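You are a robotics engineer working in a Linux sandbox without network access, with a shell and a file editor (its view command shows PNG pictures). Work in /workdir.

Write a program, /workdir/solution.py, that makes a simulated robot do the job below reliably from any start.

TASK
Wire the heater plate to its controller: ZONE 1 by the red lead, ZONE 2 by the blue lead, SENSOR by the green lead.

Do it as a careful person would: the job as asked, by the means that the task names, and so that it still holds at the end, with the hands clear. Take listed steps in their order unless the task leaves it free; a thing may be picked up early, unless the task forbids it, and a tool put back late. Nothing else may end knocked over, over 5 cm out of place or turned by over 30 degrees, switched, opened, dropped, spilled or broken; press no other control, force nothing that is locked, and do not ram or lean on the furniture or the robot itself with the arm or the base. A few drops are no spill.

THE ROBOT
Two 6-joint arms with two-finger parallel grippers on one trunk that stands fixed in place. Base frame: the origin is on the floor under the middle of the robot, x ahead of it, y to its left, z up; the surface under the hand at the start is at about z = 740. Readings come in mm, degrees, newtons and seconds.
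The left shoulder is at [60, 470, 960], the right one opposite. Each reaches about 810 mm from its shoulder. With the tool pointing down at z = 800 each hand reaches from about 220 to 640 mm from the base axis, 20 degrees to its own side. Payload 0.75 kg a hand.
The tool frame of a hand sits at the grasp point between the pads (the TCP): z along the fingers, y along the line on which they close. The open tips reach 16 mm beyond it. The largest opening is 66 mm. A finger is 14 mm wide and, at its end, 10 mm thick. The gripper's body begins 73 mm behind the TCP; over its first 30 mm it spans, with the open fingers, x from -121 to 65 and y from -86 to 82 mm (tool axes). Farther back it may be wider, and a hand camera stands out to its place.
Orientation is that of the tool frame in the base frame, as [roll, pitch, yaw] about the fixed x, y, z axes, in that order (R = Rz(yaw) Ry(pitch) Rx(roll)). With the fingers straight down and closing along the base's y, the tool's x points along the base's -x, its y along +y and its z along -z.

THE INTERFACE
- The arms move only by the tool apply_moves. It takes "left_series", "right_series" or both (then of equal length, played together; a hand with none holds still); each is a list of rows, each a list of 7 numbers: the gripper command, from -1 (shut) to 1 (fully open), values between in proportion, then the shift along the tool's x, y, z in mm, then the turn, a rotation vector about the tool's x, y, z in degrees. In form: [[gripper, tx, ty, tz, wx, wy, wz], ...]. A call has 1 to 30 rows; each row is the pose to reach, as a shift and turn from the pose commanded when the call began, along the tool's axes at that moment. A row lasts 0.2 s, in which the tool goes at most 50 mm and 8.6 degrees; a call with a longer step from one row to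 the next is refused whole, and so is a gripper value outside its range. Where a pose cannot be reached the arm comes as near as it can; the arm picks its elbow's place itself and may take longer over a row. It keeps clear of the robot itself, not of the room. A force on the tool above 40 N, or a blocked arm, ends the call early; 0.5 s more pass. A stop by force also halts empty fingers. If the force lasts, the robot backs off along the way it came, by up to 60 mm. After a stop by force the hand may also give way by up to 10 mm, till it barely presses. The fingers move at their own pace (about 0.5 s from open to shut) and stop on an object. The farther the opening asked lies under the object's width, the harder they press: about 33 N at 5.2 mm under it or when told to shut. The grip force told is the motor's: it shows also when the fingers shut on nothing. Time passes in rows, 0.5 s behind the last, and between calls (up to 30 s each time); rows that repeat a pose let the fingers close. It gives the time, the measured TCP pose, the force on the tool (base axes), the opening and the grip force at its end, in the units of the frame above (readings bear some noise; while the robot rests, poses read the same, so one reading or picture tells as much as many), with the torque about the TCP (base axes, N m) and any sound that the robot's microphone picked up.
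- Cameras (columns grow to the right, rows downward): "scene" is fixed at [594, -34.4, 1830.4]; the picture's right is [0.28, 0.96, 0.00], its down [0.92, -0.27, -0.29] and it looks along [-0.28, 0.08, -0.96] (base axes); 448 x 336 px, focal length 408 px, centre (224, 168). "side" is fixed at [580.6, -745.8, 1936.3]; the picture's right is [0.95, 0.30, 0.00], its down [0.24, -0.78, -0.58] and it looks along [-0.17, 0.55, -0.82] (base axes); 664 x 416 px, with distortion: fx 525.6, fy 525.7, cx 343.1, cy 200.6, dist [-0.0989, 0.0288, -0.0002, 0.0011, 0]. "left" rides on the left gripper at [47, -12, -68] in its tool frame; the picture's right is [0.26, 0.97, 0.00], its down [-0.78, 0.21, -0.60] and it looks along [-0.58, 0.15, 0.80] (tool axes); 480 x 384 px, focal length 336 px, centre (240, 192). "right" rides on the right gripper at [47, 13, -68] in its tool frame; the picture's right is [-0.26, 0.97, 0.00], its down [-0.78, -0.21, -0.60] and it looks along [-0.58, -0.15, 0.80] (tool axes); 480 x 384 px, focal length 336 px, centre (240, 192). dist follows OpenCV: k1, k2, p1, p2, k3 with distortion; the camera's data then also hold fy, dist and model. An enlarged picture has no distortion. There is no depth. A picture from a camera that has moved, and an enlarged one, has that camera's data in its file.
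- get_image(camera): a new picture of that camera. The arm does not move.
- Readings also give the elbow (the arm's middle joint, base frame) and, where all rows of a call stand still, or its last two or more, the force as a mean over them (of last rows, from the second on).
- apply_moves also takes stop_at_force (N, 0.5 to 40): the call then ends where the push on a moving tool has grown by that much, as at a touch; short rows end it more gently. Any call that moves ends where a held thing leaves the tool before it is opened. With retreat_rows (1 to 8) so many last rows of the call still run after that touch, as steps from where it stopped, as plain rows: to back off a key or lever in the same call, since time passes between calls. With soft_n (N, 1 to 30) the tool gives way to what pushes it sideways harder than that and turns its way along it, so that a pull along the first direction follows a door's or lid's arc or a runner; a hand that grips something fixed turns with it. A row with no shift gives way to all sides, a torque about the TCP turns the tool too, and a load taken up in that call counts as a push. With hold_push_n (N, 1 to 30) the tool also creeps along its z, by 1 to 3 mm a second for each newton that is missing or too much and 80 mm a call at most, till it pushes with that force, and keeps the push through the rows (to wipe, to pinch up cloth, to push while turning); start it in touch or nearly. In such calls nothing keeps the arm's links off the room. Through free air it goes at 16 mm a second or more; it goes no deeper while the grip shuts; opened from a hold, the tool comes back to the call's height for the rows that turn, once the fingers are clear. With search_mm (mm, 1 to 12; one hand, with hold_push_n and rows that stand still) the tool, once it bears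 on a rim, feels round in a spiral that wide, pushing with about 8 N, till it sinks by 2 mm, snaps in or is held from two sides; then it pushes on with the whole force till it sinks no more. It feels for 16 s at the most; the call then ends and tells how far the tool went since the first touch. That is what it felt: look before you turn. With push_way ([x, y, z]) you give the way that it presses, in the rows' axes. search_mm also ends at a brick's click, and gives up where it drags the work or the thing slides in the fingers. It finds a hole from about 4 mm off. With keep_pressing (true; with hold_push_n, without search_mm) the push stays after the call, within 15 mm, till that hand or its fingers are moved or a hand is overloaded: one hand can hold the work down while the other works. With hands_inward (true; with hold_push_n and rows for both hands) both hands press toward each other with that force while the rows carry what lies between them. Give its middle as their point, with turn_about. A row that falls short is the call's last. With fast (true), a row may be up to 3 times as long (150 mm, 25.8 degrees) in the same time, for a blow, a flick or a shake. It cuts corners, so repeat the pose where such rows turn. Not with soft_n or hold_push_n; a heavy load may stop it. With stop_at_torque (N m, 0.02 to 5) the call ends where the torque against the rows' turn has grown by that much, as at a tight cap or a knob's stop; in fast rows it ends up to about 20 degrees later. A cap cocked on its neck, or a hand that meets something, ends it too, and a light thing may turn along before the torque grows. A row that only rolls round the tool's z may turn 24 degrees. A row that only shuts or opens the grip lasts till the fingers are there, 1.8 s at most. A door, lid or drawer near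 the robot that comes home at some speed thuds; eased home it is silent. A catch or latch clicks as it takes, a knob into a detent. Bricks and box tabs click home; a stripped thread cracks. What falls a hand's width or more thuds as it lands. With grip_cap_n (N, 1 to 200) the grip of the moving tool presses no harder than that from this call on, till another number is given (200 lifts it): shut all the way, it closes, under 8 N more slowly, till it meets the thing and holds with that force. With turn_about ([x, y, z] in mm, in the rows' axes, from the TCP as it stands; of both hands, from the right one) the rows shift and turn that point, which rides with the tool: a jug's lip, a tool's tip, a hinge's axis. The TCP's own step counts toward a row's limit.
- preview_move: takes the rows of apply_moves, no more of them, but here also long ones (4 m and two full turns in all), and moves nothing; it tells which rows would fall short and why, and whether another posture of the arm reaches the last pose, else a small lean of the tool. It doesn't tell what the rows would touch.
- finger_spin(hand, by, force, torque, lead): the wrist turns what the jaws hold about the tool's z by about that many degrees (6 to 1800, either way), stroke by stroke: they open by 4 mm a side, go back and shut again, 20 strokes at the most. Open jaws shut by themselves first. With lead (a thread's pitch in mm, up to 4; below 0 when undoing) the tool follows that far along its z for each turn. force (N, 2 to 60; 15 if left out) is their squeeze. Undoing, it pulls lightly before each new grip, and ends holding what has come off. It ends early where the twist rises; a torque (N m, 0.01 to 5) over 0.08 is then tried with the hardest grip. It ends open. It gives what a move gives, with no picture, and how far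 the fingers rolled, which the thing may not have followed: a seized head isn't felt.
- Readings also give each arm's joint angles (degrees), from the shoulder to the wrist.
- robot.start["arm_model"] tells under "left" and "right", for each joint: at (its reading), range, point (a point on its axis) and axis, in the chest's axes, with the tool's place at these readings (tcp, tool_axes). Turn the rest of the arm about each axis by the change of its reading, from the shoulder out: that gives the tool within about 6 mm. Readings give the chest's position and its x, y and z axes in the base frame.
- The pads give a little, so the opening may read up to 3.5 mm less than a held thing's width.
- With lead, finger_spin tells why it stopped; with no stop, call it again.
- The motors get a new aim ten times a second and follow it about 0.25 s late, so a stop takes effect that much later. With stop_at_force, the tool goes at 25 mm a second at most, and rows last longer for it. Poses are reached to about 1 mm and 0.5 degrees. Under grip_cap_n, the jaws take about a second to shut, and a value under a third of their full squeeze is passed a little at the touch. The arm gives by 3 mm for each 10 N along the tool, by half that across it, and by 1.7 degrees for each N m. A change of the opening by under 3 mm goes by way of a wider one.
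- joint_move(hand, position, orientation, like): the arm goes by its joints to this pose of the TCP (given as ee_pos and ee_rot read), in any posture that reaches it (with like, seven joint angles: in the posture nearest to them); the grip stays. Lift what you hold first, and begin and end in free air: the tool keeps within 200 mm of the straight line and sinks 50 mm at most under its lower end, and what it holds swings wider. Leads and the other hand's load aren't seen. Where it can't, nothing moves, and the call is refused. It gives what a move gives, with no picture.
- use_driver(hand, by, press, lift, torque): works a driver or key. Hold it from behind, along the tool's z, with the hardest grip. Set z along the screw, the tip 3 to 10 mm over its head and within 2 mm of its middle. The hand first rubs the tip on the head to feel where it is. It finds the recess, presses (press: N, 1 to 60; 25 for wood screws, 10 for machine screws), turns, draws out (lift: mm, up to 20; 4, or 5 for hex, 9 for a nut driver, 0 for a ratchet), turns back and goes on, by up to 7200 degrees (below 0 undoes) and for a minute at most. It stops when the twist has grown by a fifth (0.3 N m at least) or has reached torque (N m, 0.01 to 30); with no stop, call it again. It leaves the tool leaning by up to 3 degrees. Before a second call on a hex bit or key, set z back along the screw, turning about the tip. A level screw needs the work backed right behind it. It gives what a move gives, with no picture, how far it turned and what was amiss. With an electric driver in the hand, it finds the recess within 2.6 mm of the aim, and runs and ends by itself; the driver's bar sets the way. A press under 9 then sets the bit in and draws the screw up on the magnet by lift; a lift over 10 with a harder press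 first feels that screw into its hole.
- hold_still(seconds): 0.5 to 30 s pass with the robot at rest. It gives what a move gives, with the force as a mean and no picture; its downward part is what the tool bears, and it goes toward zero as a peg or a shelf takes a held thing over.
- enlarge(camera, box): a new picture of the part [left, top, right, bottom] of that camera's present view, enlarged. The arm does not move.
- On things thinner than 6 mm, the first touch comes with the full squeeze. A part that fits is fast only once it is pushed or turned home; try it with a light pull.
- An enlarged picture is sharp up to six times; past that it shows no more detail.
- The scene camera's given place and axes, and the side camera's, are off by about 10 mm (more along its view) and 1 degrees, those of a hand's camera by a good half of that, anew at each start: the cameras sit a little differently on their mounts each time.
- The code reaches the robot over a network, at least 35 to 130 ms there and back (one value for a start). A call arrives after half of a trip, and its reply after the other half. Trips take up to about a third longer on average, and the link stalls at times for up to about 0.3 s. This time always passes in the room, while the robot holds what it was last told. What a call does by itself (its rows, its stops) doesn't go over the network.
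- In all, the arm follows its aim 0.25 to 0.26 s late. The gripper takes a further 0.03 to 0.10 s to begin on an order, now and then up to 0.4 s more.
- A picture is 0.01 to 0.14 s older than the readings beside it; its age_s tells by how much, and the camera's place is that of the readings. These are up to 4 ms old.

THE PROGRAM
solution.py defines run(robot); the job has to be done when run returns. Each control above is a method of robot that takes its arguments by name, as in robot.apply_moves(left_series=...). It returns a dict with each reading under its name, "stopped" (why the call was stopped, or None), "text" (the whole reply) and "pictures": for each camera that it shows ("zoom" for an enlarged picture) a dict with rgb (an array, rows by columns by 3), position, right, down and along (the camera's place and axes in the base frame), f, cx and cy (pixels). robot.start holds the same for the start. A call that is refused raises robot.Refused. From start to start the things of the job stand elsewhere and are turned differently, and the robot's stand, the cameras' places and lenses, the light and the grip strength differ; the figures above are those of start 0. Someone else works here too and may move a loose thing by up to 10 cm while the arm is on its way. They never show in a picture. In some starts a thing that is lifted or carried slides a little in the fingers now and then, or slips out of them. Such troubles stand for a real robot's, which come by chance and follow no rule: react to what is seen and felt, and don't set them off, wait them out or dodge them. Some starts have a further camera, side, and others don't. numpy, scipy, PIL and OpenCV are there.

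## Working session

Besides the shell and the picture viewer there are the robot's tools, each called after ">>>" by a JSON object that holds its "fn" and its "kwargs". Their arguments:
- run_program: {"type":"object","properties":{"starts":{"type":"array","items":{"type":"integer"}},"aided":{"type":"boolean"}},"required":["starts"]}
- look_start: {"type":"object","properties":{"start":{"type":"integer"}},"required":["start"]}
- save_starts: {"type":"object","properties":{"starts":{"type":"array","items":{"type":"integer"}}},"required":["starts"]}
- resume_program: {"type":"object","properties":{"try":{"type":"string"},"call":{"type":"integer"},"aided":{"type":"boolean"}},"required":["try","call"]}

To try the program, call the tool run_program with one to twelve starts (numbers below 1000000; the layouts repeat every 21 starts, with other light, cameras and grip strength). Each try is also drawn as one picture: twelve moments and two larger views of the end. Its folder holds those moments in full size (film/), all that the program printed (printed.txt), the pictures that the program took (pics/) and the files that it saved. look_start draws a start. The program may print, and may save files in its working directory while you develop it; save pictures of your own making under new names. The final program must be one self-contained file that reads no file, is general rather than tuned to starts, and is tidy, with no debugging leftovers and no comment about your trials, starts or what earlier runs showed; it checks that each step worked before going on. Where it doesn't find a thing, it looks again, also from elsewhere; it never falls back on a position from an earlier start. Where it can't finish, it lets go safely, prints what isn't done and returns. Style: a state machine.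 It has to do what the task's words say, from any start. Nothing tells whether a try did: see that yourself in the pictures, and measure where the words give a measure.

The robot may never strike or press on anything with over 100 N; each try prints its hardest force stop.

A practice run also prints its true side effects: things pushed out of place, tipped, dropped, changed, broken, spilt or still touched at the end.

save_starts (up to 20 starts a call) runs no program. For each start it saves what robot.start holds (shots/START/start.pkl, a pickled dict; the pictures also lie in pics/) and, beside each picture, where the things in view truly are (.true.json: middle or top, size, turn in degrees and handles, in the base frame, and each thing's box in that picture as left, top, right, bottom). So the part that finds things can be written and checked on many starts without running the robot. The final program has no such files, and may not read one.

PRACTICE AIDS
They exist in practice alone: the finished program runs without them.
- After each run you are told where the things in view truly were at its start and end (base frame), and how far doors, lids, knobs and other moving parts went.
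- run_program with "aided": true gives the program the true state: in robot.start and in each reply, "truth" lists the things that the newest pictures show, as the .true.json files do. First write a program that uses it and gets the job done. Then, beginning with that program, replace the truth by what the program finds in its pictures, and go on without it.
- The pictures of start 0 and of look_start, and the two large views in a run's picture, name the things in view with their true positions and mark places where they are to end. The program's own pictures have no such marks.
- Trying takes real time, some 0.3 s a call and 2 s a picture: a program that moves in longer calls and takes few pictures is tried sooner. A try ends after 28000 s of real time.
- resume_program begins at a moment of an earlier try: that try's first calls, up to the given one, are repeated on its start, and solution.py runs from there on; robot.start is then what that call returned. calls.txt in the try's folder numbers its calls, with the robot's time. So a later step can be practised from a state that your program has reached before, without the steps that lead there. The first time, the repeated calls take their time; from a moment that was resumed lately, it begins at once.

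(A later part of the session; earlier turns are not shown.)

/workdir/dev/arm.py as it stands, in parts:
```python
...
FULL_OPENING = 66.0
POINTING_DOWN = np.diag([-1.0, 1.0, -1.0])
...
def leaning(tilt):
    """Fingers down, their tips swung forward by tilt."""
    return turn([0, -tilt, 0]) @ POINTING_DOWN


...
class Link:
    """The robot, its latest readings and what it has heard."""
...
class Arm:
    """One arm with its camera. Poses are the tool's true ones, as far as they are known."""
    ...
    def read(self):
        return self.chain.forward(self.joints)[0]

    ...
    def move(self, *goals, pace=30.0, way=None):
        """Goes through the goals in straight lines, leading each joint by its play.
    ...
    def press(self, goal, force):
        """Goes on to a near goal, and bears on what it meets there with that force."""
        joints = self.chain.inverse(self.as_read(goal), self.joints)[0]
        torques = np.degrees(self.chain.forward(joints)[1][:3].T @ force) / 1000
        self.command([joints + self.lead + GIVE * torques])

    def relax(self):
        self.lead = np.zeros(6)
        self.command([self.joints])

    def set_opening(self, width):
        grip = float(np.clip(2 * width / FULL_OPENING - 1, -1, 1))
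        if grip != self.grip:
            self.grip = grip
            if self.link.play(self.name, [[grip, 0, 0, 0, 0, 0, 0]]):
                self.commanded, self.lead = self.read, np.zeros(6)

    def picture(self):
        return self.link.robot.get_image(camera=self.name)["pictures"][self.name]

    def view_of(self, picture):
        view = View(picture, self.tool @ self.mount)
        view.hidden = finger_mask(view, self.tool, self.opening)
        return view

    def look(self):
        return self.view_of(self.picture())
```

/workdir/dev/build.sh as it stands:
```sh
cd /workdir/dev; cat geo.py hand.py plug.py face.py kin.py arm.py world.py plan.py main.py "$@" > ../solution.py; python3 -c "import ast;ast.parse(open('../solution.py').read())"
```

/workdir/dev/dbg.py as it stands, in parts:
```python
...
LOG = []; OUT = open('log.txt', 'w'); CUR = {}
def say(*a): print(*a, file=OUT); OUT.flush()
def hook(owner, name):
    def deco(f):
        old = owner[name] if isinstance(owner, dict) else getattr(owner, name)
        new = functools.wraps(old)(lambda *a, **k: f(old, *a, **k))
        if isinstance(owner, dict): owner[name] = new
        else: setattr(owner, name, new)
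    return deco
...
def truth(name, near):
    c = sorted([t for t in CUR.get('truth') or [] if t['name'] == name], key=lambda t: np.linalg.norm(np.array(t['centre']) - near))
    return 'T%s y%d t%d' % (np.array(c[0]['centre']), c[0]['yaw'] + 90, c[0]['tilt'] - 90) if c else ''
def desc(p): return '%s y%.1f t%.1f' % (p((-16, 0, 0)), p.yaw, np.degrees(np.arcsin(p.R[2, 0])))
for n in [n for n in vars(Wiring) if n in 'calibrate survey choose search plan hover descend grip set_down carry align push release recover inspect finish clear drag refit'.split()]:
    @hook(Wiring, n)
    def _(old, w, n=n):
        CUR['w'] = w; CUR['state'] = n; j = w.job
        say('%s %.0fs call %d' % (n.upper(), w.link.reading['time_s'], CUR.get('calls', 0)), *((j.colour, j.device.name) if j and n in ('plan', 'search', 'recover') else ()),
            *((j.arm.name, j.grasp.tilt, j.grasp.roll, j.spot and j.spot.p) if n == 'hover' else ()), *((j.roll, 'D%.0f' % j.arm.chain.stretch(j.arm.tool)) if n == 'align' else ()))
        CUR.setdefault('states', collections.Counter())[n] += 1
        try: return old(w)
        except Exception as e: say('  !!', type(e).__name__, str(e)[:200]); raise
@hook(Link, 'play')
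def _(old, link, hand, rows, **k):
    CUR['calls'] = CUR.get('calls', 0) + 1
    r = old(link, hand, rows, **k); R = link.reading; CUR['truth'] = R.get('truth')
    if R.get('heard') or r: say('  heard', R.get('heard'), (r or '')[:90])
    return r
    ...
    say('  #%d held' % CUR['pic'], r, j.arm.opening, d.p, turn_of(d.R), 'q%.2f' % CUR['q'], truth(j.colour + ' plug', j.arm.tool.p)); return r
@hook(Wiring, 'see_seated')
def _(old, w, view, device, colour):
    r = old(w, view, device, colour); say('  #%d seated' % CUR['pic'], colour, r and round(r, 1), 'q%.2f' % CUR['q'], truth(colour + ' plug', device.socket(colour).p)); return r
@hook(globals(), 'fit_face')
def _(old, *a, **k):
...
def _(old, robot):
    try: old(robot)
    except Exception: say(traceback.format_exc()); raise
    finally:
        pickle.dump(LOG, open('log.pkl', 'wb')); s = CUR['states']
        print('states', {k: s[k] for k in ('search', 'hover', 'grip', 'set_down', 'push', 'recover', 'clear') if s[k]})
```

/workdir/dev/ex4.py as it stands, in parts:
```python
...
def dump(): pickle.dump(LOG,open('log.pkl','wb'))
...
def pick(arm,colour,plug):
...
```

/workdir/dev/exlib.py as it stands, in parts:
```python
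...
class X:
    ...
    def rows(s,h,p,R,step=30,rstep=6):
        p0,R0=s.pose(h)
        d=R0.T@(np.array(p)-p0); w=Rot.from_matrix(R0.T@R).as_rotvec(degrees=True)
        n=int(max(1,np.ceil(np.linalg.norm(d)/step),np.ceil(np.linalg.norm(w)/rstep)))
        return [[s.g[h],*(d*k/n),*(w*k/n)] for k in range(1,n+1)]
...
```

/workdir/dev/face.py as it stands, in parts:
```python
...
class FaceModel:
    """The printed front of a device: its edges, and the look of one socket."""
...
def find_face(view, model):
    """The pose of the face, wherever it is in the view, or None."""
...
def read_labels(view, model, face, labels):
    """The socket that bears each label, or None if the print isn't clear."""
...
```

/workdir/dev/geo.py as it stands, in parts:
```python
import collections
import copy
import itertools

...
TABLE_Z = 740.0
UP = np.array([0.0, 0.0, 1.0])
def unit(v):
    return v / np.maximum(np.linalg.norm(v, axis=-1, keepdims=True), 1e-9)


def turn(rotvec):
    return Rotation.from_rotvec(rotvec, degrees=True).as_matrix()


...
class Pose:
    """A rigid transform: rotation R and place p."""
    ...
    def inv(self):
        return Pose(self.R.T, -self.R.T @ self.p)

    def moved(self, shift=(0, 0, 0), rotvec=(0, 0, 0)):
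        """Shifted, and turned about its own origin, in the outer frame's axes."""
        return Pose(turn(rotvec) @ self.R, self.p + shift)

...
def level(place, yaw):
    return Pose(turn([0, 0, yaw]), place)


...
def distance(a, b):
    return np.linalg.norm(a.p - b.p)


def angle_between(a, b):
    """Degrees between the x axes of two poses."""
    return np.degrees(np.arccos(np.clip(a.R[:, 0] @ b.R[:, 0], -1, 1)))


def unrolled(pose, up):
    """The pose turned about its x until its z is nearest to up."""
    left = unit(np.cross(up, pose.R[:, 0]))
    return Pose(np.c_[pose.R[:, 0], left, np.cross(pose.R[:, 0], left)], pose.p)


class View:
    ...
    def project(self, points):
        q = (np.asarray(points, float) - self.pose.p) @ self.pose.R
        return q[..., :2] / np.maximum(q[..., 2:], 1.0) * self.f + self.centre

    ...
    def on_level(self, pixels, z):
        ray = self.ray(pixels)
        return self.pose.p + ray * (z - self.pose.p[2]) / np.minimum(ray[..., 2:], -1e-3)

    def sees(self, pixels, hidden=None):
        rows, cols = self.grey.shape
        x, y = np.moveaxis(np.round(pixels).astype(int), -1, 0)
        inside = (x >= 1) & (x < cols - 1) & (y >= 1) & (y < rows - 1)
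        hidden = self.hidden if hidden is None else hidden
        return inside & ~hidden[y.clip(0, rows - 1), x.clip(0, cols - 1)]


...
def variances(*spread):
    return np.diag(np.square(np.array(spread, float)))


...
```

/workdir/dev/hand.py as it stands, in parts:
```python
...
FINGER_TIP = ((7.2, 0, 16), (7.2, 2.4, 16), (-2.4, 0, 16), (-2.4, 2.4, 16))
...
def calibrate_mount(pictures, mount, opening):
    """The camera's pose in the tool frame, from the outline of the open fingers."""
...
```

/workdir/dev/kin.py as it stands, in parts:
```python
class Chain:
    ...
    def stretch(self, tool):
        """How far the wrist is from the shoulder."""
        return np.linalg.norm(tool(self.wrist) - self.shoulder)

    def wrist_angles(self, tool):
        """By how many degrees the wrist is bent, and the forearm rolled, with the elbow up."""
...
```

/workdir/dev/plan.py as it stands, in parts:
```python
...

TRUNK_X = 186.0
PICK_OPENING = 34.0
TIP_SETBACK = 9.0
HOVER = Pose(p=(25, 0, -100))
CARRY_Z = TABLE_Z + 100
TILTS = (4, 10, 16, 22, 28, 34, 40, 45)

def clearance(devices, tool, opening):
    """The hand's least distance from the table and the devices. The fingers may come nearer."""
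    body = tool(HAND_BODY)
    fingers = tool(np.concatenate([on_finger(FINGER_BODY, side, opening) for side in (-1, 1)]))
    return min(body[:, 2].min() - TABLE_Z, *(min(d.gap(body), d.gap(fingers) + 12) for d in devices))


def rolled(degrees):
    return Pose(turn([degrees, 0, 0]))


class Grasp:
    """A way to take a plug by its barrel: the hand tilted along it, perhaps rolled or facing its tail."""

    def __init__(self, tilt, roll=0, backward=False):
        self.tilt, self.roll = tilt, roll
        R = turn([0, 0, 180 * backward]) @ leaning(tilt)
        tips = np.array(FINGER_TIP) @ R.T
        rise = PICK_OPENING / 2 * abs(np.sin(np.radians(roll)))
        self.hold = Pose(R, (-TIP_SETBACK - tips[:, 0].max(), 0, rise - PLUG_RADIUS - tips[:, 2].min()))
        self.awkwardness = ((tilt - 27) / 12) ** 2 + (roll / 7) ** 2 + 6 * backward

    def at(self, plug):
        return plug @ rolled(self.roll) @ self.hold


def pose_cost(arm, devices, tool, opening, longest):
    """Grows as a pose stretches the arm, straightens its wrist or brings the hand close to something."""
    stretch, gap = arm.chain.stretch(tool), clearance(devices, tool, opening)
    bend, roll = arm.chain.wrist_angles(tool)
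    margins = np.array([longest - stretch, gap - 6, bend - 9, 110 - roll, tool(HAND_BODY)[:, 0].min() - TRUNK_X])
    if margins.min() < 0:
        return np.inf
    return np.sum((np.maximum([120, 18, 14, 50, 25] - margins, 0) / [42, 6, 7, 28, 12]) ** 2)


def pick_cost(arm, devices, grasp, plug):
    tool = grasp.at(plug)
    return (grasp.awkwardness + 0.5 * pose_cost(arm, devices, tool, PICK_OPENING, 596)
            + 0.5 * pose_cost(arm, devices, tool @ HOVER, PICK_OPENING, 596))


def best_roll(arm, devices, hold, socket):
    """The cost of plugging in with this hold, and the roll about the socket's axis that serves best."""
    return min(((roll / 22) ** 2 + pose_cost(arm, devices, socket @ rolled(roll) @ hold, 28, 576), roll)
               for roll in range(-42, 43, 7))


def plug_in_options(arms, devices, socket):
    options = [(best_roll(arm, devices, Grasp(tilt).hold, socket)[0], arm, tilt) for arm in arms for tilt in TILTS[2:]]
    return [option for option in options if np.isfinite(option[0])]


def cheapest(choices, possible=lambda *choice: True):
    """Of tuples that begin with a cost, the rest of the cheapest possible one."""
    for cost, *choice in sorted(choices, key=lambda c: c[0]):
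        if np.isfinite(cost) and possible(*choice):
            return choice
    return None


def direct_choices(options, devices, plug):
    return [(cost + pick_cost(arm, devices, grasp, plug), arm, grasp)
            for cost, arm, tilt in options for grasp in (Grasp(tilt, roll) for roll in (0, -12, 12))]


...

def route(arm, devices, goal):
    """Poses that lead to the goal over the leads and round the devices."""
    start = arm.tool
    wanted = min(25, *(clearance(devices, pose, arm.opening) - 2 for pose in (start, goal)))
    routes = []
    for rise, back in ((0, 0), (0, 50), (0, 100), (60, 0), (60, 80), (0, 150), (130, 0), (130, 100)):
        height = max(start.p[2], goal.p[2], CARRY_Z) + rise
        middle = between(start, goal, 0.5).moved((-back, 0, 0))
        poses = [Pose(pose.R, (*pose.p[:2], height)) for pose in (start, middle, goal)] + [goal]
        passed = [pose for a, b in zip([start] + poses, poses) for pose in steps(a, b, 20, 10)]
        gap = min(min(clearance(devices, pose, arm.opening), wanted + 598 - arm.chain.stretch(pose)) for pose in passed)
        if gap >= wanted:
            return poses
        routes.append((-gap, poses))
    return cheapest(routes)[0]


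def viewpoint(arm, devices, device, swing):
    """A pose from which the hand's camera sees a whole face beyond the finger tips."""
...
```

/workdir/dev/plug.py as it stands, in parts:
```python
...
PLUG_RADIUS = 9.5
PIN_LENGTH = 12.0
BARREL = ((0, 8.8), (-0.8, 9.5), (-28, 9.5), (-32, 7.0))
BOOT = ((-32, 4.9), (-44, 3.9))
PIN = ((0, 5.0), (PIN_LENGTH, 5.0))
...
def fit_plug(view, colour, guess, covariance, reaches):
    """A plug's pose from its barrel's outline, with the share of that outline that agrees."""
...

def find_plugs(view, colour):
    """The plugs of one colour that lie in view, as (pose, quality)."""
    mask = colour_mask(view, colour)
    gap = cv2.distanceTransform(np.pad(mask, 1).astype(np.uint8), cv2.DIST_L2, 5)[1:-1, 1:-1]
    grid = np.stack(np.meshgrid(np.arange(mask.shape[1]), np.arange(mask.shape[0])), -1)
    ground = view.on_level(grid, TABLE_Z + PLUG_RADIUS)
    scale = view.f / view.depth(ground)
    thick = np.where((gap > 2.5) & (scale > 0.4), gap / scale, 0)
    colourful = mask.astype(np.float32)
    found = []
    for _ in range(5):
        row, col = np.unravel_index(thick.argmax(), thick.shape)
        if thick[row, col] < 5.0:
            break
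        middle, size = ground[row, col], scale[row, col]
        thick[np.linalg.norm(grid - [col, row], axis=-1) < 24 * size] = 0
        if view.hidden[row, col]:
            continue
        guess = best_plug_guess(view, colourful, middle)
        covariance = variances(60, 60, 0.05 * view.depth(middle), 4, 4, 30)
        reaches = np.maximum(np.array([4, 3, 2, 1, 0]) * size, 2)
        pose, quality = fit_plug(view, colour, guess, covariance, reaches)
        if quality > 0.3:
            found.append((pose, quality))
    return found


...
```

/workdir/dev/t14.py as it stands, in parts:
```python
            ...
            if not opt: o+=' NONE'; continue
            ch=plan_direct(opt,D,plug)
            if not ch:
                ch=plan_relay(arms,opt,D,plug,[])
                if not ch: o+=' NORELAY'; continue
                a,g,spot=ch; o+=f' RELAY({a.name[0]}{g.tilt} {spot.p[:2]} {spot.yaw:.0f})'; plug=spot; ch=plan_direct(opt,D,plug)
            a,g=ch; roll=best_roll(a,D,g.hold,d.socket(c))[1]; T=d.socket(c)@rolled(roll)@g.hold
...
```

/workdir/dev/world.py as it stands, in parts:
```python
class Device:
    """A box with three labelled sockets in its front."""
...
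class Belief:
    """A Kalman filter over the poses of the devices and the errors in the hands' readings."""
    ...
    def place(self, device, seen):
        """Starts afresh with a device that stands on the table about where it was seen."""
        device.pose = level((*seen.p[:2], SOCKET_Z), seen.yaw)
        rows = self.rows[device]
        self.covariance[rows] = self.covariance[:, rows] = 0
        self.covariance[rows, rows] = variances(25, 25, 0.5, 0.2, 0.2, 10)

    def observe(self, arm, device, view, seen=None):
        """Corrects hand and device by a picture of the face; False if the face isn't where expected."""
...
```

```bash
cd /workdir/dev; cat > main.py <<'EOF'


LEADS = {"red": "ZONE 1", "blue": "ZONE 2", "green": "SENSOR"}
# Places from which a hand looks at its side of the table: x, y, z and tilt.
LOOKOUTS = ((320, 360, 1090, -20), (280, 120, 1090, -20), (400, 250, 1050, -10), (330, 500, 1050, -20),
            (260, 220, 1050, -30), (480, 380, 1030, -10), (330, 80, 1020, -10))
HELD_WIDTH = (15.0, 20.0)
HOME_GAP = 3.0
MOST_ATTEMPTS = 8


class Job:
    """One end of one lead on its way to its socket."""

    def __init__(self, colour, device, plug=None, in_socket=False):
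        self.colour, self.device, self.plug, self.in_socket = colour, device, plug, in_socket
        self.arm = self.grasp = self.spot = self.held = None
        self.roll = self.plans = self.pushes = 0
        self.failed = []

    @property
    def socket(self):
        return self.device.socket(self.colour)

    def tool_at(self, depth, above=0):
        """The tool's pose with the pin that deep in the socket."""
        return self.socket @ rolled(self.roll) @ Pose(p=(depth - PIN_LENGTH, 0, above)) @ self.held.inv()

    def offset(self):
        """Where the held plug's pin tip is, seen from the socket."""
        return (self.socket.inv() @ self.arm.tool @ self.held)((PIN_LENGTH, 0, 0))

    def well_held(self):
        slip = self.grasp.hold @ self.held
        return abs(slip.p[0]) < 8 and slip.p[2] > -6 and angle_between(slip, Pose()) < 12


class Wiring:
    """The state machine: each state is a method that returns the next one."""

    def __init__(self, robot):
        self.link = Link(robot)
        self.arms = [Arm(self.link, "left"), Arm(self.link, "right")]
        self.devices = [Device("controller", FaceModel(False, -42, 84), (150, 200, 130)),
                        Device("heater plate", FaceModel(True, -44.2, 36), (220, 230, 84))]
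        self.belief = Belief(self.arms, self.devices)
        self.loose = {colour: [] for colour in LEADS}
        self.attempts = collections.Counter()
        self.job = self.working = None

    def run(self):
        state, stops = self.calibrate, 0
        while state:
            try:
                state = state()
            except (Stopped, self.link.robot.Refused):
                stops += 1
                state = self.recover if stops < 30 else None
        for device, colour in itertools.product(self.devices, LEADS):
            if colour not in device.seated:
                print(f"Not done: the {colour} lead isn't in {LEADS[colour]} of the {device.name}.")

    # Moving and looking

    def travel(self, arm, goal, **options):
        if self.working not in (None, arm):
            self.park(self.working)
        self.working = arm
        arm.move(*route(arm, self.devices, goal), **options)

    def park(self, arm):
        arm.move(*route(arm, self.devices, Pose(POINTING_DOWN, (300, 380 * arm.side, 1000))), pace=45)
        self.working = None

    def let_go(self, arm):
        arm.set_opening(PICK_OPENING - 4)
        above = arm.tool.moved(20 * UP)
        arm.move(above, above.moved(30 * UP) @ Pose(p=(10, 0, -20)), pace=15)

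    def look_down(self, arm, x, y, z, tilt):
        arm.set_opening(FULL_OPENING)
        self.travel(arm, Pose(leaning(tilt), (x, y * arm.side, z)), pace=45)
        return arm.look()

    def arms_for(self, device):
        return sorted(self.arms, key=lambda arm: arm.side * (50 - device.pose.p[1]))

    def lying_plugs(self, view, colour):
        def lies_free(plug):
            ray = unit(plug((-16, 0, 0)) - view.pose.p)
            seated = [np.linalg.norm(np.cross(ray, d.socket(colour)((-16, 0, 0)) - view.pose.p)) < 35
                      for d in self.devices if colour in d.seated]
            return (not any(seated) and -30 < plug.p[2] - TABLE_Z < 55 and 150 < plug.p[0] < 800
                    and min(d.gap([plug((-16, 0, 0))]) for d in self.devices) > -15)

        return [unrolled(plug, UP) for plug in find_plugs(view, colour) if lies_free(plug)]

    def note_plugs(self, view):
        for colour in LEADS:
            for plug in self.lying_plugs(view, colour):
                self.remember(colour, level((*view.on_level(view.project(plug.p), LYING_Z)[:2], LYING_Z), plug.yaw))

    def remember(self, colour, plug):
        self.forget(colour, plug)
        self.loose[colour].append(plug)

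    def forget(self, colour, plug):
        self.loose[colour] = [other for other in self.loose[colour] if distance(other, plug) > 130]

    def see_plug(self, within):
        """Looks at the job's plug again; False if it isn't within that distance of where it was."""
        job = self.job
        view = job.arm.look()
        plugs = []
        if job.in_socket or within < 30:
            plug = track_plug(view, job.colour, job.plug, variances(5, 5, 5, 3, 3, 5))
            plugs = [unrolled(plug, UP)] if plug else []
        if not plugs and not job.in_socket:
            plugs = self.lying_plugs(view, job.colour)
        near = [plug for plug in plugs if distance(plug, job.plug) < within]
        if near:
            job.plug = min(near, key=lambda plug: distance(plug, job.plug))
        return bool(near)

    def see_held(self, view):
        """Measures how the plug sits in the fingers; False if it isn't there."""
        job, tool = self.job, self.job.arm.tool
        if not HELD_WIDTH[0] < job.arm.opening < HELD_WIDTH[1]:
            return False
        bare = copy.copy(view)
        bare.hidden = np.zeros_like(view.hidden)
        plug = track_plug(bare, job.colour, tool @ job.held, variances(4, 4, 4, 4, 4, 4))
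        if plug:
            held = tool.inv() @ plug
            job.held = unrolled(held, np.cross(held.R[:, 0], (0, 1, 0)) * np.sign(held.R[1, 1]))
        return bool(plug)

    def see_face(self, arm, device, view):
        if self.belief.observe(arm, device, view):
            return True
        seen = find_face(view, device.model)
        if seen is None or read_labels(view, device.model, seen, list(LEADS.values())) is None:
            return False
        self.belief.place(device, seen)
        return self.belief.observe(arm, device, view, seen)

    def see_socket(self, view, device, colour):
        """Notes whether the plug is home; returns its pose if it only hangs in the socket."""
        socket = device.socket(colour)
        plug = track_plug(view, colour, socket, variances(5, 2, 2, 3, 3, 3))
        device.seated.discard(colour)
        if plug is None or np.linalg.norm(socket.inv()(plug.p)[1:]) > 8:
            return None
        if socket.inv()(plug.p)[0] < -HOME_GAP:
            return unrolled(plug, UP)
        device.seated.add(colour)
        return None

    def read_face(self, arm, device):
        for swing, lookout in zip(itertools.cycle((0, 20, -20)), LOOKOUTS):
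            tool = device.pose and viewpoint(arm, self.devices, device, swing)
            if tool:
                self.travel(arm, tool, pace=40)
            view = arm.look() if tool else self.look_down(arm, *lookout[:2], 1020, 10)
            seen = find_face(view, device.model)
            if seen is None:
                device.pose = None
                continue
            self.belief.place(device, seen)
            places = read_labels(view, device.model, seen, list(LEADS.values()))
            if tool and places is not None and self.belief.observe(arm, device, view, seen):
                device.sockets = dict(zip(LEADS, places))
                return True
        return False

    def begin(self, colour, device, plug, in_socket=False):
        self.attempts[colour, device] += 1
        self.job = Job(colour, device, plug, in_socket)
        return self.plan

    # States

    def calibrate(self):
        """Finds each camera's place on its hand, and roughly the face that lies before it."""
        for arm, device in zip(self.arms, self.devices):
            arm.calibrate()
            seen = find_face(arm.view_of(arm.open_pictures[0]), device.model)
            if seen:
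                self.belief.place(device, seen)
        for arm in self.arms:
            self.park(arm)
        return self.survey

    def survey(self):
        """Reads the labels of each face from near by, then looks over the table."""
        for arms, device in zip((self.arms, self.arms[::-1]), self.devices):
            if not device.sockets and not any(self.read_face(arm, device) for arm in arms):
                print(f"The {device.name} wasn't found.")
                return self.finish
        for arm in self.arms[::-1]:
            for lookout in LOOKOUTS[1::-1]:
                view = self.look_down(arm, *lookout)
                arm.open_pictures.append(view.picture)
                self.note_plugs(view)
            arm.calibrate()
        return self.choose

    def choose(self):
        """Takes the leads in their order; of each, first the end that leaves the other one slack."""
        for colour in LEADS:
            ends = [d for d in self.devices if colour not in d.seated and self.attempts[colour, d] < MOST_ATTEMPTS]
            if not ends:
                continue
            plugs = sorted(self.loose[colour], key=lambda plug: -plug.p[1])
            if not plugs:
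                self.job = Job(colour, ends[0])
                return self.search
            if len(ends) == 2 and len(plugs) > 1:
                left, right = sorted(ends, key=lambda d: -d.pose.p[1])
                ways = ((left, plugs[0], plugs[-1]), (right, plugs[-1], plugs[0]))
                device, plug, _ = min(ways, key=lambda way: distance(way[0].socket(colour), way[2]))
            else:
                device, plug = min(itertools.product(ends, plugs), key=lambda way: distance(way[0].socket(colour), way[1]))
            return self.begin(colour, device, plug)
        return self.inspect

    def search(self):
        job = self.job
        for arm in self.arms_for(job.device):
            for lookout in LOOKOUTS:
                self.note_plugs(self.look_down(arm, *lookout))
                if self.loose[job.colour]:
                    return self.choose
        self.attempts[job.colour, job.device] += MOST_ATTEMPTS // 2
        return self.inspect

    def plan(self):
        """Picks arm and grasp, and a spot for a new grasp if no single one serves both ends of the way."""
        job = self.job
        job.plans += 1
        options = plug_in_options(self.arms, self.devices, job.socket)
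        others = [plug for plugs in self.loose.values() for plug in plugs if distance(plug, job.plug) > 30]
        choice = options and (plan_direct(options, self.devices, job.plug, job.failed)
                              or plan_relay(self.arms, options, self.devices, job.plug, job.failed, others))
        if not choice or job.plans > 6:
            self.forget(job.colour, job.plug)
            return self.choose
        job.arm, job.grasp, job.spot = (*choice, None)[:3]
        return self.hover

    def hover(self):
        job, planned = self.job, self.job.plug
        job.arm.set_opening(PICK_OPENING)
        self.travel(job.arm, hover_over(job.grasp.at(job.plug)))
        if not self.see_plug(200):
            self.forget(job.colour, job.plug)
            return self.choose
        if distance(planned, job.plug) > 30 or angle_between(planned, job.plug) > 15:
            return self.plan
        return self.descend

    def descend(self):
        job, arm = self.job, self.job.arm
        for back, rise in ((Pose(p=(0, 0, -25)), 15), (Pose(), 13)):
            arm.move((job.grasp.at(job.plug) @ back).moved(rise * UP), pace=15)
            if not self.see_plug(25):
                return self.plan
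        for rise in (8, 12, 12):
            goal = job.grasp.at(job.plug)
            arm.move(goal.moved(rise * UP), goal.moved(-1.5 * UP), pace=4)
            self.see_plug(10)
            miss = job.plug.R.T @ (arm.tool.p - job.grasp.at(job.plug).p)
            if np.all(np.abs(miss) < (4, 4.5, 6)) and miss[2] < 1.5:
                return self.grip
        job.failed.append((arm, job.grasp))
        self.let_go(arm)
        return self.plan

    def grip(self):
        job, arm = self.job, self.job.arm
        job.held = job.grasp.settled(arm.tool.inv() @ job.plug)
        arm.set_opening(0)
        self.remember(job.colour, job.plug)
        if not HELD_WIDTH[0] < arm.opening < HELD_WIDTH[1]:
            return self.recover
        arm.move(arm.tool.moved(-35 * job.socket.R[:, 0] if job.in_socket else 45 * UP), pace=12)
        job.in_socket = False
        if not self.see_held(arm.look()):
            return self.recover
        self.forget(job.colour, job.plug)
        return self.carry if job.well_held() and not job.spot else self.set_down

    def set_down(self):
        """Lays the plug on the table, to take it anew."""
        job, arm = self.job, self.job.arm
        others = [plug for plugs in self.loose.values() for plug in plugs]
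        spot = job.spot or spot_near(arm, self.devices, job.held, others)
        goal = spot @ job.held.inv()
        goal = goal.moved(max(TABLE_Z - goal(np.array(FINGER_TIP))[:, 2].min(), 0) * UP)
        self.travel(arm, goal.moved(40 * UP), pace=20)
        arm.move(goal.moved(2 * UP), pace=6)
        self.let_go(arm)
        self.remember(job.colour, spot)
        return self.begin(job.colour, job.device, spot) if self.attempts[job.colour, job.device] < MOST_ATTEMPTS else self.choose

    def carry(self):
        job, arm = self.job, self.job.arm
        job.roll = best_roll(arm, self.devices, job.held.inv(), job.socket)[1]
        self.travel(arm, job.tool_at(-36, np.interp(job.grasp.tilt, (25, 45), (85, 55))), pace=20)
        view = arm.look()
        if not self.see_held(view):
            return self.recover
        self.see_face(arm, job.device, view)
        return self.align

    def align(self):
        job, arm = self.job, self.job.arm
        for depth in (-20, -5, -5, -5, -5)[min(job.pushes, 1):]:
            if not job.well_held():
                return self.set_down
            arm.move(job.tool_at(depth), pace=15, way=job.socket.R[:, 0])
            view = arm.look()
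            if not self.see_held(view):
                return self.recover
            seen = self.belief.observe(arm, job.device, view)
            if depth > -10 and seen and np.linalg.norm(job.offset()[1:]) < 1.0:
                break
        return self.push

    def push(self):
        """Goes in along the socket's axis, and bears on with more and more force where the plug resists."""
        job, arm = self.job, self.job.arm
        job.pushes += 1
        self.link.heard = ""
        with contextlib.suppress(Stopped):
            for wanted in range(3, 34, 3):
                depth = min(wanted, max(job.offset()[0], 0) + 3.5)
                arm.press(job.tool_at(depth), 1.3 * (wanted - depth) * job.socket.R[:, 0])
                if "snap" in self.link.heard or (wanted >= 9 and job.offset()[0] < 1.5):
                    break
        arm.relax()
        if "snap" in self.link.heard or job.offset()[0] > PIN_LENGTH - 1.5:
            return self.release
        arm.move(arm.tool.moved(-(job.offset()[0] + 14) * job.socket.R[:, 0]), pace=5)
        if not self.see_held(arm.look()):
            return self.recover
        return self.align if job.pushes < 4 else self.set_down

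    def release(self):
        self.let_go(self.job.arm)
        return self.verify

    def verify(self):
        job = self.job
        job.pushes = 0
        view = job.arm.look()
        self.belief.observe(job.arm, job.device, view)
        hanging = self.see_socket(view, job.device, job.colour)
        if hanging and self.attempts[job.colour, job.device] < MOST_ATTEMPTS:
            return self.begin(job.colour, job.device, hanging, in_socket=True)
        return self.choose

    def recover(self):
        if self.working:
            self.working.relax()
            self.let_go(self.working)
        if self.job and (self.job.pushes or self.job.in_socket):
            return self.verify
        return self.choose if all(d.sockets for d in self.devices) else self.survey

    def inspect(self):
        """Looks at all sockets once more, and takes up again what isn't home."""
        for device in sorted(self.devices, key=lambda d: self.arms_for(d)[0] is not self.working):
            arm = self.arms_for(device)[0]
            arm.set_opening(FULL_OPENING)
            hanging = {}
            for swing in (0, 20, -20):
                tool = viewpoint(arm, self.devices, device, swing)
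                if tool is None:
                    continue
                self.travel(arm, tool, pace=40)
                view = arm.look()
                if self.see_face(arm, device, view):
                    hanging = {c: self.see_socket(view, device, c) for c in LEADS if not hanging or c not in device.seated}
                    if len(device.seated) == len(LEADS):
                        break
            for colour, plug in hanging.items():
                if plug and self.attempts[colour, device] < MOST_ATTEMPTS:
                    return self.begin(colour, device, plug, in_socket=True)
        undone = [end for end in itertools.product(LEADS, self.devices) if end[0] not in end[1].seated]
        return self.choose if any(self.attempts[end] < MOST_ATTEMPTS for end in undone) else self.finish

    def finish(self):
        if self.working:
            self.park(self.working)
        return None


def run(robot):
    Wiring(robot).run()
EOF
python3 - <<'EOF'
s=open('geo.py').read()
s=s.replace("import collections\nimport copy","import collections\nimport contextlib\nimport copy")
open('geo.py','w').write(s)

s=open('arm.py').read()
s=s.replace('''    def picture(self):''','''    def calibrate(self):
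        mount, quality = calibrate_mount(self.open_pictures, self.mount, self.opening)
        if quality > 0.5:
            self.mount = mount

    def picture(self):''')
open('arm.py','w').write(s)

s=open('plug.py').read()
s=s.replace('''PIN_LENGTH = 12.0
''','''PIN_LENGTH = 12.0
LYING_Z = TABLE_Z + PLUG_RADIUS
''')
s=s.replace('''def find_plugs(view, colour):
    """The plugs of one colour that lie in view, as (pose, quality)."""
''','''def track_plug(view, colour, guess, covariance):
    """The pose of a plug that is within some millimetres of the guess, or None."""
    reaches = np.maximum(np.array([6, 4, 2, 1, 0]) * view.f / view.depth(guess.p), 2)
    pose, quality = fit_plug(view, colour, guess, covariance, reaches)
    return pose if quality > 0.3 else None


def find_plugs(view, colour):
    """The poses of the plugs of one colour that lie in full view."""
''')
s=s.replace("view.on_level(grid, TABLE_Z + PLUG_RADIUS)","view.on_level(grid, LYING_Z)")
s=s.replace('''        covariance = variances(60, 60, 0.05 * view.depth(middle), 4, 4, 30)
        reaches = np.maximum(np.array([4, 3, 2, 1, 0]) * size, 2)
        pose, quality = fit_plug(view, colour, guess, covariance, reaches)
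        if quality > 0.3:
            found.append((pose, quality))
''','''        pose = track_plug(view, colour, guess, variances(60, 60, 0.05 * view.depth(middle), 4, 4, 30))
        if pose and view.sees(view.project(pose([(8, 0, 0), (-40, 0, 0)]))).all():
            found.append(pose)
''')
open('plug.py','w').write(s)

s=open('plan.py').read()
a=s.index('class Grasp'); b=s.index('def pose_cost')
s=s[:a]+'''class Grasp:
    """A way to take a plug by its barrel: the hand tilted along it, perhaps a little askew or facing its tail."""

    def __init__(self, tilt, skew=0, backward=False):
        self.tilt, self.skew, self.backward = tilt, skew, backward
        R = turn([0, 0, 180 * backward]) @ leaning(tilt)
        tips = np.array(FINGER_TIP) @ R.T
        self.hold = Pose(R, (-TIP_SETBACK - tips[:, 0].max(), 0, -PLUG_RADIUS - tips[:, 2].min()))
        pivot = Pose(p=(-TIP_SETBACK - 5, 0, 0))
        self.swing = pivot @ Pose(turn([0, 0, skew])) @ pivot.inv()
        self.awkwardness = ((tilt - 25) / 14) ** 2 + (skew / 10) ** 2 + 12 * backward

    def at(self, plug):
        return plug @ self.swing @ self.hold

    def settled(self, plug):
        """How a plug between the open fingers will sit once they have shut on it."""
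        held = plug @ self.swing
        return Pose(held.R, held.p * [1, 0, 1])

    def unlike(self, other):
        return abs(self.tilt - other.tilt) + abs(self.skew - other.skew) > 6 or self.backward != other.backward


def hover_over(tool):
    return (tool @ Pose(p=(0, 0, -50))).moved(45 * UP)


'''+s[b:]
a=s.index('def pick_cost'); b=s.index('def best_roll')
s=s[:a]+'''def pick_cost(arm, devices, grasp, plug):
    tool = grasp.at(plug)
    return grasp.awkwardness + sum(0.5 * pose_cost(arm, devices, pose, PICK_OPENING, 596) for pose in (tool, hover_over(tool)))


'''+s[b:]
a=s.index('def direct_choices'); b=s.index('def route')
s=s[:a]+'''def pick_choices(arms_and_grasps, devices, plug, failed):
    """Those of them that can take the plug and aren't like one that failed, with their costs."""
    choices = [(pick_cost(arm, devices, grasp, plug), arm, grasp) for arm, grasp in arms_and_grasps
               if all(arm is not other_arm or grasp.unlike(other) for other_arm, other in failed)]
    return sorted((choice for choice in choices if np.isfinite(choice[0])), key=lambda choice: choice[0])


def plan_direct(options, devices, plug, failed):
    """The arm and grasp that take the plug straight to its socket, or None."""
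    choices = [(onward + cost, arm, grasp) for onward, arm, tilt in options
               for cost, _, grasp in pick_choices([(arm, Grasp(tilt, skew)) for skew in SKEWS], devices, plug, failed)]
    return cheapest(choices, lambda arm, grasp: arm.reaches(grasp.at(plug)))


def spot_cost(spot, plug, obstacles):
    crowding = sum(np.exp(-(distance(spot, other) / 60) ** 2) for other in obstacles)
    return 10 * crowding + distance(spot, plug) / 150 + angle_between(spot, plug) / 45


def table_spots():
    grid = itertools.product(range(320, 441, 40), range(-320, 321, 40), (-35, 0, 35))
    return [level((x, y, LYING_Z), yaw) for x, y, yaw in grid]


def plan_relay(arms, options, devices, plug, failed, obstacles):
    """An arm, a grasp and a free spot on the table from which the plug can then go straight to its socket."""
    grasps = [Grasp(*how) for how in itertools.product(TILTS, SKEWS, (False, True))]
    picks = pick_choices(itertools.product(arms, grasps), devices, plug, failed)
    picks = list(itertools.islice((pick for pick in picks if pick[1].reaches(pick[2].at(plug))), 10))
    ways_on = [(cost, arm, Grasp(tilt)) for cost, arm, tilt in options]
    choices = []
    for spot in table_spots():
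        onward = min(cost + pick_cost(arm, devices, grasp, spot) for cost, arm, grasp in ways_on)
        if np.isfinite(onward):
            onward += spot_cost(spot, plug, obstacles)
            choices += [(cost + onward + pose_cost(arm, devices, spot @ grasp.hold, PICK_OPENING, 590), arm, grasp, spot)
                        for cost, arm, grasp in picks]
    return cheapest(choices, lambda arm, grasp, spot: arm.reaches(spot @ grasp.hold))


def spot_near(arm, devices, held, obstacles):
    """A free spot on the table for the plug in this hand."""
    plug = arm.tool @ held
    return min(table_spots(), key=lambda spot: spot_cost(spot, plug, obstacles) + max(60 - min(d.gap([spot.p]) for d in devices), 0)
               + min(pose_cost(arm, devices, spot @ held.inv(), PICK_OPENING, 590), 1000))


'''+s[b:]
s=s.replace("HOVER = Pose(p=(25, 0, -100))\n","").replace("TILTS = (4,","SKEWS = (0, -16, 16)\nTILTS = (4,").replace("TRUNK_X = 186.0","TRUNK_X = 182.0")
s=s.replace('''    stretch, gap = arm.chain.stretch(tool), clearance(devices, tool, opening)
    bend, roll = arm.chain.wrist_angles(tool)
''','''    stretch = arm.chain.stretch(tool)
    if stretch > longest:
        return np.inf
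    gap, (bend, roll) = clearance(devices, tool, opening), arm.chain.wrist_angles(tool)
''')
open('plan.py','w').write(s)

s=open('t14.py').read()
s=s.replace("plan_direct(opt,D,plug)","plan_direct(opt,D,plug,[])").replace("plan_relay(arms,opt,D,plug,[])","plan_relay(arms,opt,D,plug,[],[])").replace("g.roll","g.skew").replace("{g.tilt} {spot","{g.tilt}/{g.skew}{\"B\"*g.backward} {spot")
open('t14.py','w').write(s)
EOF
python3 t14.py
```

```text
 0  RELAY(l4/0 [400. 320.] 35) |l 22/0/0 D424 c21 w34,30 |r 28/0/14 D488 c21 w24,69 |l 28/0/0 D460 c21 w39,36 |r 34/0/21 D548 c21 w28,58 |l 28/0/-14 D475 c21 w29,53 |r 28/0/21 D515 c21 w23,40 3s
 1  RELAY(l10/0B [440. 320.] 35) |l 28/0/-7 D462 c21 w23,34 |r 28/0/7 D458 c21 w27,62 |l 34/0/-7 D480 c21 w24,42 |r 34/0/21 D506 c21 w22,57 RELAY(l4/0 [400. 240.] 35) |l 34/0/-14 D506 c21 w24,45 RELAY(r4/0 [ 360. -320.] -35) |r 28/0/14 D486 c21 w26,33 8s
 2  |l 22/0/0 D448 c21 w32,49 |r 22/0/7 D462 c21 w31,44 |l 28/0/0 D467 c21 w33,40 |r 34/0/21 D498 c21 w22,55 |l 16/-16/-14 D509 c15 w38,21 |r 16/0/14 D504 c18 w37,43 1s
 3  |l 40/0/7 D385 c21 w34,46 |r 28/0/14 D490 c21 w23,62 |l 28/0/0 D442 c21 w34,42 |r 40/0/14 D517 c21 w20,61 RELAY(l4/-16 [360. 320.] 35) |l 28/0/-7 D472 c21 w33,33 |r 28/0/21 D505 c21 w22,44 3s
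 4  |l 34/-16/0 D393 c21 w28,40 |r 34/0/0 D480 c21 w22,52 |l 34/-16/0 D441 c21 w35,37 |r 34/0/14 D515 c21 w22,60 |l 22/0/-14 D479 c21 w29,36 |r 22/0/21 D515 c21 w32,42 1s
 5  |l 22/16/0 D430 c21 w34,28 |r 22/0/35 D506 c21 w20,67 |l 28/0/0 D462 c21 w38,45 RELAY(r22/0 [ 400. -120.] -35) |l 45/0/14 D554 c21 w27,27 |l 22/0/-14 D487 c21 w31,26 RELAY(r4/0 [400. -80.] -35) |l 40/0/-14 D565 c21 w25,25 5s
 6  |l 22/0/0 D425 c21 w25,29 |r 28/16/14 D486 c21 w23,60 |l 28/0/-14 D400 c21 w24,40 |r 40/0/21 D534 c21 w24,62 |l 22/0/0 D412 c21 w23,26 |r 16/0/14 D555 c18 w47,49 1s
 7  |l 22/0/0 D442 c21 w27,44 RELAY(r28/0B [ 440. -280.] -35) |r 28/0/0 D460 c21 w33,38 |l 22/0/0 D440 c21 w26,25 |r 22/0/21 D513 c21 w28,56 |l 22/16/0 D447 c21 w28,46 |r 28/0/14 D472 c21 w23,43 3s
 8  |l 28/0/-21 D477 c21 w25,45 |r 28/16/0 D433 c21 w21,52 |l 34/0/-21 D529 c21 w35,49 |r 28/0/7 D477 c21 w26,46 |l 40/0/-28 D570 c21 w39,77 |r 28/0/0 D458 c21 w27,28 0s
 9  |l 40/-16/0 D442 c21 w39,57 RELAY(r22/-16B [ 360. -320.] -35) |r 22/0/0 D412 c21 w31,29 |l 28/0/-14 D478 c21 w29,51 |r 28/0/7 D475 c21 w34,40 RELAY(l4/-16 [400. 240.] 35) |l 34/0/-21 D507 c21 w28,45 RELAY(r4/0 [ 360. -320.] -35) |r 28/0/0 D443 c21 w35,33 7s
10  |l 34/0/0 D420 c21 w26,67 |r 28/0/0 D457 c21 w35,39 |l 28/0/-7 D461 c21 w28,32 |r 34/0/21 D493 c21 w22,63 RELAY(l4/0 [360. 200.] 35) |l 28/0/-14 D490 c21 w27,46 |r 22/0/14 D483 c21 w29,30 3s
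11  |l 28/0/0 D419 c21 w26,34 |r 34/0/14 D526 c21 w25,69 |l 28/0/0 D458 c21 w33,41 |r 40/0/28 D572 c21 w23,60 |l 28/0/-14 D470 c21 w23,34 |r 34/0/21 D551 c21 w26,60 0s
12  |l 22/-16/0 D425 c21 w31,23 RELAY(l40/0 [360. -80.] -35) |r 28/0/28 D528 c21 w20,62 |l 28/-16/0 D452 c21 w34,30 RELAY(r28/16 [400. -80.] -35) |l 40/0/-21 D562 c21 w21,25 |l 28/0/-14 D465 c21 w24,34 |r 34/0/35 D554 c21 w18,60 3s
13  |l 22/0/0 D434 c21 w30,27 |r 28/0/0 D495 c21 w28,67 |l 16/16/-7 D472 c15 w36,22 |r 28/0/14 D509 c21 w27,66 |l 16/0/-14 D494 c15 w35,23 RELAY(r4/0 [ 360. -160.] -35) |r 28/0/7 D500 c21 w27,51 3s
14  |l 22/0/0 D432 c21 w25,27 |r 28/0/28 D530 c21 w26,65 |l 22/0/0 D434 c21 w26,31 RELAY(r22/0 [ 400. -120.] -35) |l 45/0/28 D570 c21 w47,27 |l 22/0/0 D445 c21 w28,27 RELAY(r4/16 [400. -80.] -35) |l 40/0/-14 D561 c21 w24,25 4s
15  |l 34/-16/14 D438 c21 w22,35 |r 34/16/14 D498 c21 w23,52 |l 28/0/0 D462 c21 w24,47 |r 40/0/28 D552 c21 w22,55 |l 28/0/-7 D473 c21 w23,41 |r 34/0/21 D527 c21 w23,51 1s
16  |l 28/0/-7 D483 c21 w30,48 |r 22/0/0 D442 c21 w27,43 |l 34/-16/-14 D498 c21 w25,61 |r 28/0/0 D465 c21 w28,35 |l 34/0/-21 D529 c21 w25,52 |r 16/0/0 D479 c20 w40,31 1s
17  |l 22/0/0 D443 c21 w30,27 |r 34/0/0 D451 c21 w33,68 |l 28/0/0 D455 c21 w29,61 |r 34/0/21 D501 c21 w23,41 |l 28/0/-7 D478 c21 w28,34 |r 22/0/14 D490 c21 w30,50 1s
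18  |l 28/0/0 D470 c21 w24,30 |r 28/0/7 D461 c21 w27,65 |l 28/0/-7 D477 c21 w24,56 |r 34/0/21 D509 c21 w22,43 |l 22/0/-14 D507 c21 w33,39 RELAY(r4/16 [ 360. -280.] -35) |r 28/0/14 D489 c21 w26,37 3s
19  |l 22/0/0 D417 c21 w26,29 |r 28/0/14 D483 c21 w32,65 |l 22/0/0 D445 c21 w31,36 |r 34/0/28 D556 c19 w33,55 RELAY(l4/0 [360. 320.] 35) |l 28/0/0 D464 c21 w32,33 RELAY(r4/16 [ 360. -200.] -35) |r 28/0/28 D502 c21 w21,46 5s
20  |l 28/0/0 D455 c21 w30,36 |r 28/0/7 D465 c21 w34,56 |l 28/0/-7 D479 c21 w29,49 |r 28/0/28 D518 c19 w23,46 RELAY(l4/0 [360. 280.] 35) |l 28/0/-14 D505 c21 w28,37 RELAY(r4/0 [ 360. -280.] -35) |r 28/0/21 D481 c21 w24,37 7s
```

```bash
cd /workdir/dev; python3 - <<'EOF'
s=open('dbg.py').read()
s=s.replace("release recover inspect finish clear drag refit","release verify recover inspect finish clear")
s=s.replace("j.grasp.roll, j.spot and j.spot.p","j.grasp.skew, 'B' * j.grasp.backward, j.spot and j.spot.p")
s=s.replace("        try: return old(w)\n","        if CUR.get('pic', 0) > 150 and n != 'finish': say('CAP'); print('CAP'); return w.finish\n        try: return old(w)\n")
s=s.replace("    if R.get('heard') or r:","    if len(rows) == 1 and rows[0][0] == -1 and not any(rows[0][1:]): say('  width', R[hand + '_grip_width'])\n    if R.get('heard') or r:")
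a=s.index("@hook(Wiring, 'see_seated')"); b=s.index("@hook(globals(), 'fit_face')")
s=s[:a]+'''@hook(globals(), 'track_plug')
def _(old, *a):
    r = old(*a); CUR['tp'] = r; return r
@hook(Wiring, 'see_socket')
def _(old, w, view, device, colour):
    r = old(w, view, device, colour); say('  #%d socket' % CUR['pic'], colour, colour in device.seated, CUR['tp'] and device.socket(colour).inv()(CUR['tp'].p), 'q%.2f' % CUR['q'], truth(colour + ' plug', device.socket(colour).p)); return r
'''+s[b:]
s=s.replace("print('states',","print('pics', CUR['pic'],")
s=s.replace("'hover', 'grip', 'set_down', 'push', 'recover', 'clear')","'hover', 'grip', 'set_down', 'push', 'recover', 'clear', 'inspect')")
s=s.replace("'D%.0f' % j.arm.chain.stretch(j.arm.tool))","'D%.0f' % j.arm.chain.stretch(j.arm.tool), j.arm.joints)")
open('dbg.py','w').write(s)
EOF
cat > ex8.py <<'EOF'

def experiment(w):
    w.calibrate(); w.survey()
    arm=w.arms[0]; plug=max(w.loose['blue'],key=lambda p:p.p[1])
    for tilt,dz in ((28,0),(28,3),(28,5),(28,7),(16,0),(16,3),(16,5),(4,0),(4,3),(4,5),(34,3)):
        say('=====',tilt,dz)
        j=w.job=Job('blue',w.devices[0],plug); j.arm=arm; j.grasp=Grasp(tilt); j.grasp.hold=j.grasp.hold.moved((dz+(1.5 if dz else 0))*UP)
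        w.hover(); 
        CUR['state']='descend'
        arm.move(j.grasp.at(j.plug).moved(13*UP),pace=15); w.see_plug(25)
        goal=j.grasp.at(j.plug); arm.move(goal.moved(8*UP),goal.moved(-1.5*UP),pace=4)
        j.grasp=Grasp(tilt); w.see_plug(10); say('  F',w.link.reading['left_wrist_force'])
        j.held=j.grasp.settled(arm.tool.inv()@j.plug); low=arm.tool
        arm.set_opening(0)
        arm.move(arm.tool.moved(35*UP),pace=12); w.see_held(arm.look())
        arm.move(low.moved(3*UP),pace=8); w.let_go(arm); plug=j.plug
def run(robot):
    try: experiment(Wiring(robot))
    finally: pickle.dump(LOG, open('log.pkl', 'wb'))
EOF
sh build.sh dbg.py ex8.py
```

```text
(no output)
```

>>> {"fn": "run_program", "kwargs": {"starts": [2], "aided": true}}

```text
start 2: the program ran to its end; ended at 190 s after 159 calls; force stops 1, the hardest at 40 N; side effects: none; picture: runs/014_start2/film.png
truly, at the start (base frame, mm): red lead middle [427.0, -19.0, 744.0]; red plug middle [454.0, 255.0, 749.0], turned -37.0 degrees; red plug middle [479.0, -290.0, 749.0], turned -137.0 degrees; blue lead middle [337.0, 50.0, 744.0]; blue plug middle [377.0, 323.0, 749.0], turned -40.0 degrees; blue plug middle [377.0, -223.0, 749.0], turned -140.0 degrees; green lead middle [248.0, 80.0, 744.0]; green plug middle [285.0, 353.0, 749.0], turned -40.0 degrees; green plug middle [290.0, -192.0, 749.0], turned -139.0 degrees; heat controller middle [634.0, 228.0, 805.0], turned -85.0 degrees; heater plate middle [583.0, -44.0, 781.0], turned -86.0 degrees
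truly, at the end (base frame, mm): red lead middle [427.0, -19.0, 744.0]; red plug middle [454.0, 255.0, 749.0], turned -37.0 degrees; red plug middle [479.0, -290.0, 749.0], turned -137.0 degrees; blue lead middle [337.0, 48.0, 743.0]; blue plug middle [386.0, 317.0, 749.0], turned -45.0 degrees; blue plug middle [374.0, -225.0, 749.0], turned -141.0 degrees; green lead middle [248.0, 80.0, 744.0]; green plug middle [285.0, 353.0, 749.0], turned -40.0 degrees; green plug middle [290.0, -192.0, 749.0], turned -139.0 degrees; heat controller middle [634.0, 228.0, 805.0], turned -85.0 degrees; heater plate middle [583.0, -44.0, 781.0], turned -86.0 degrees
```

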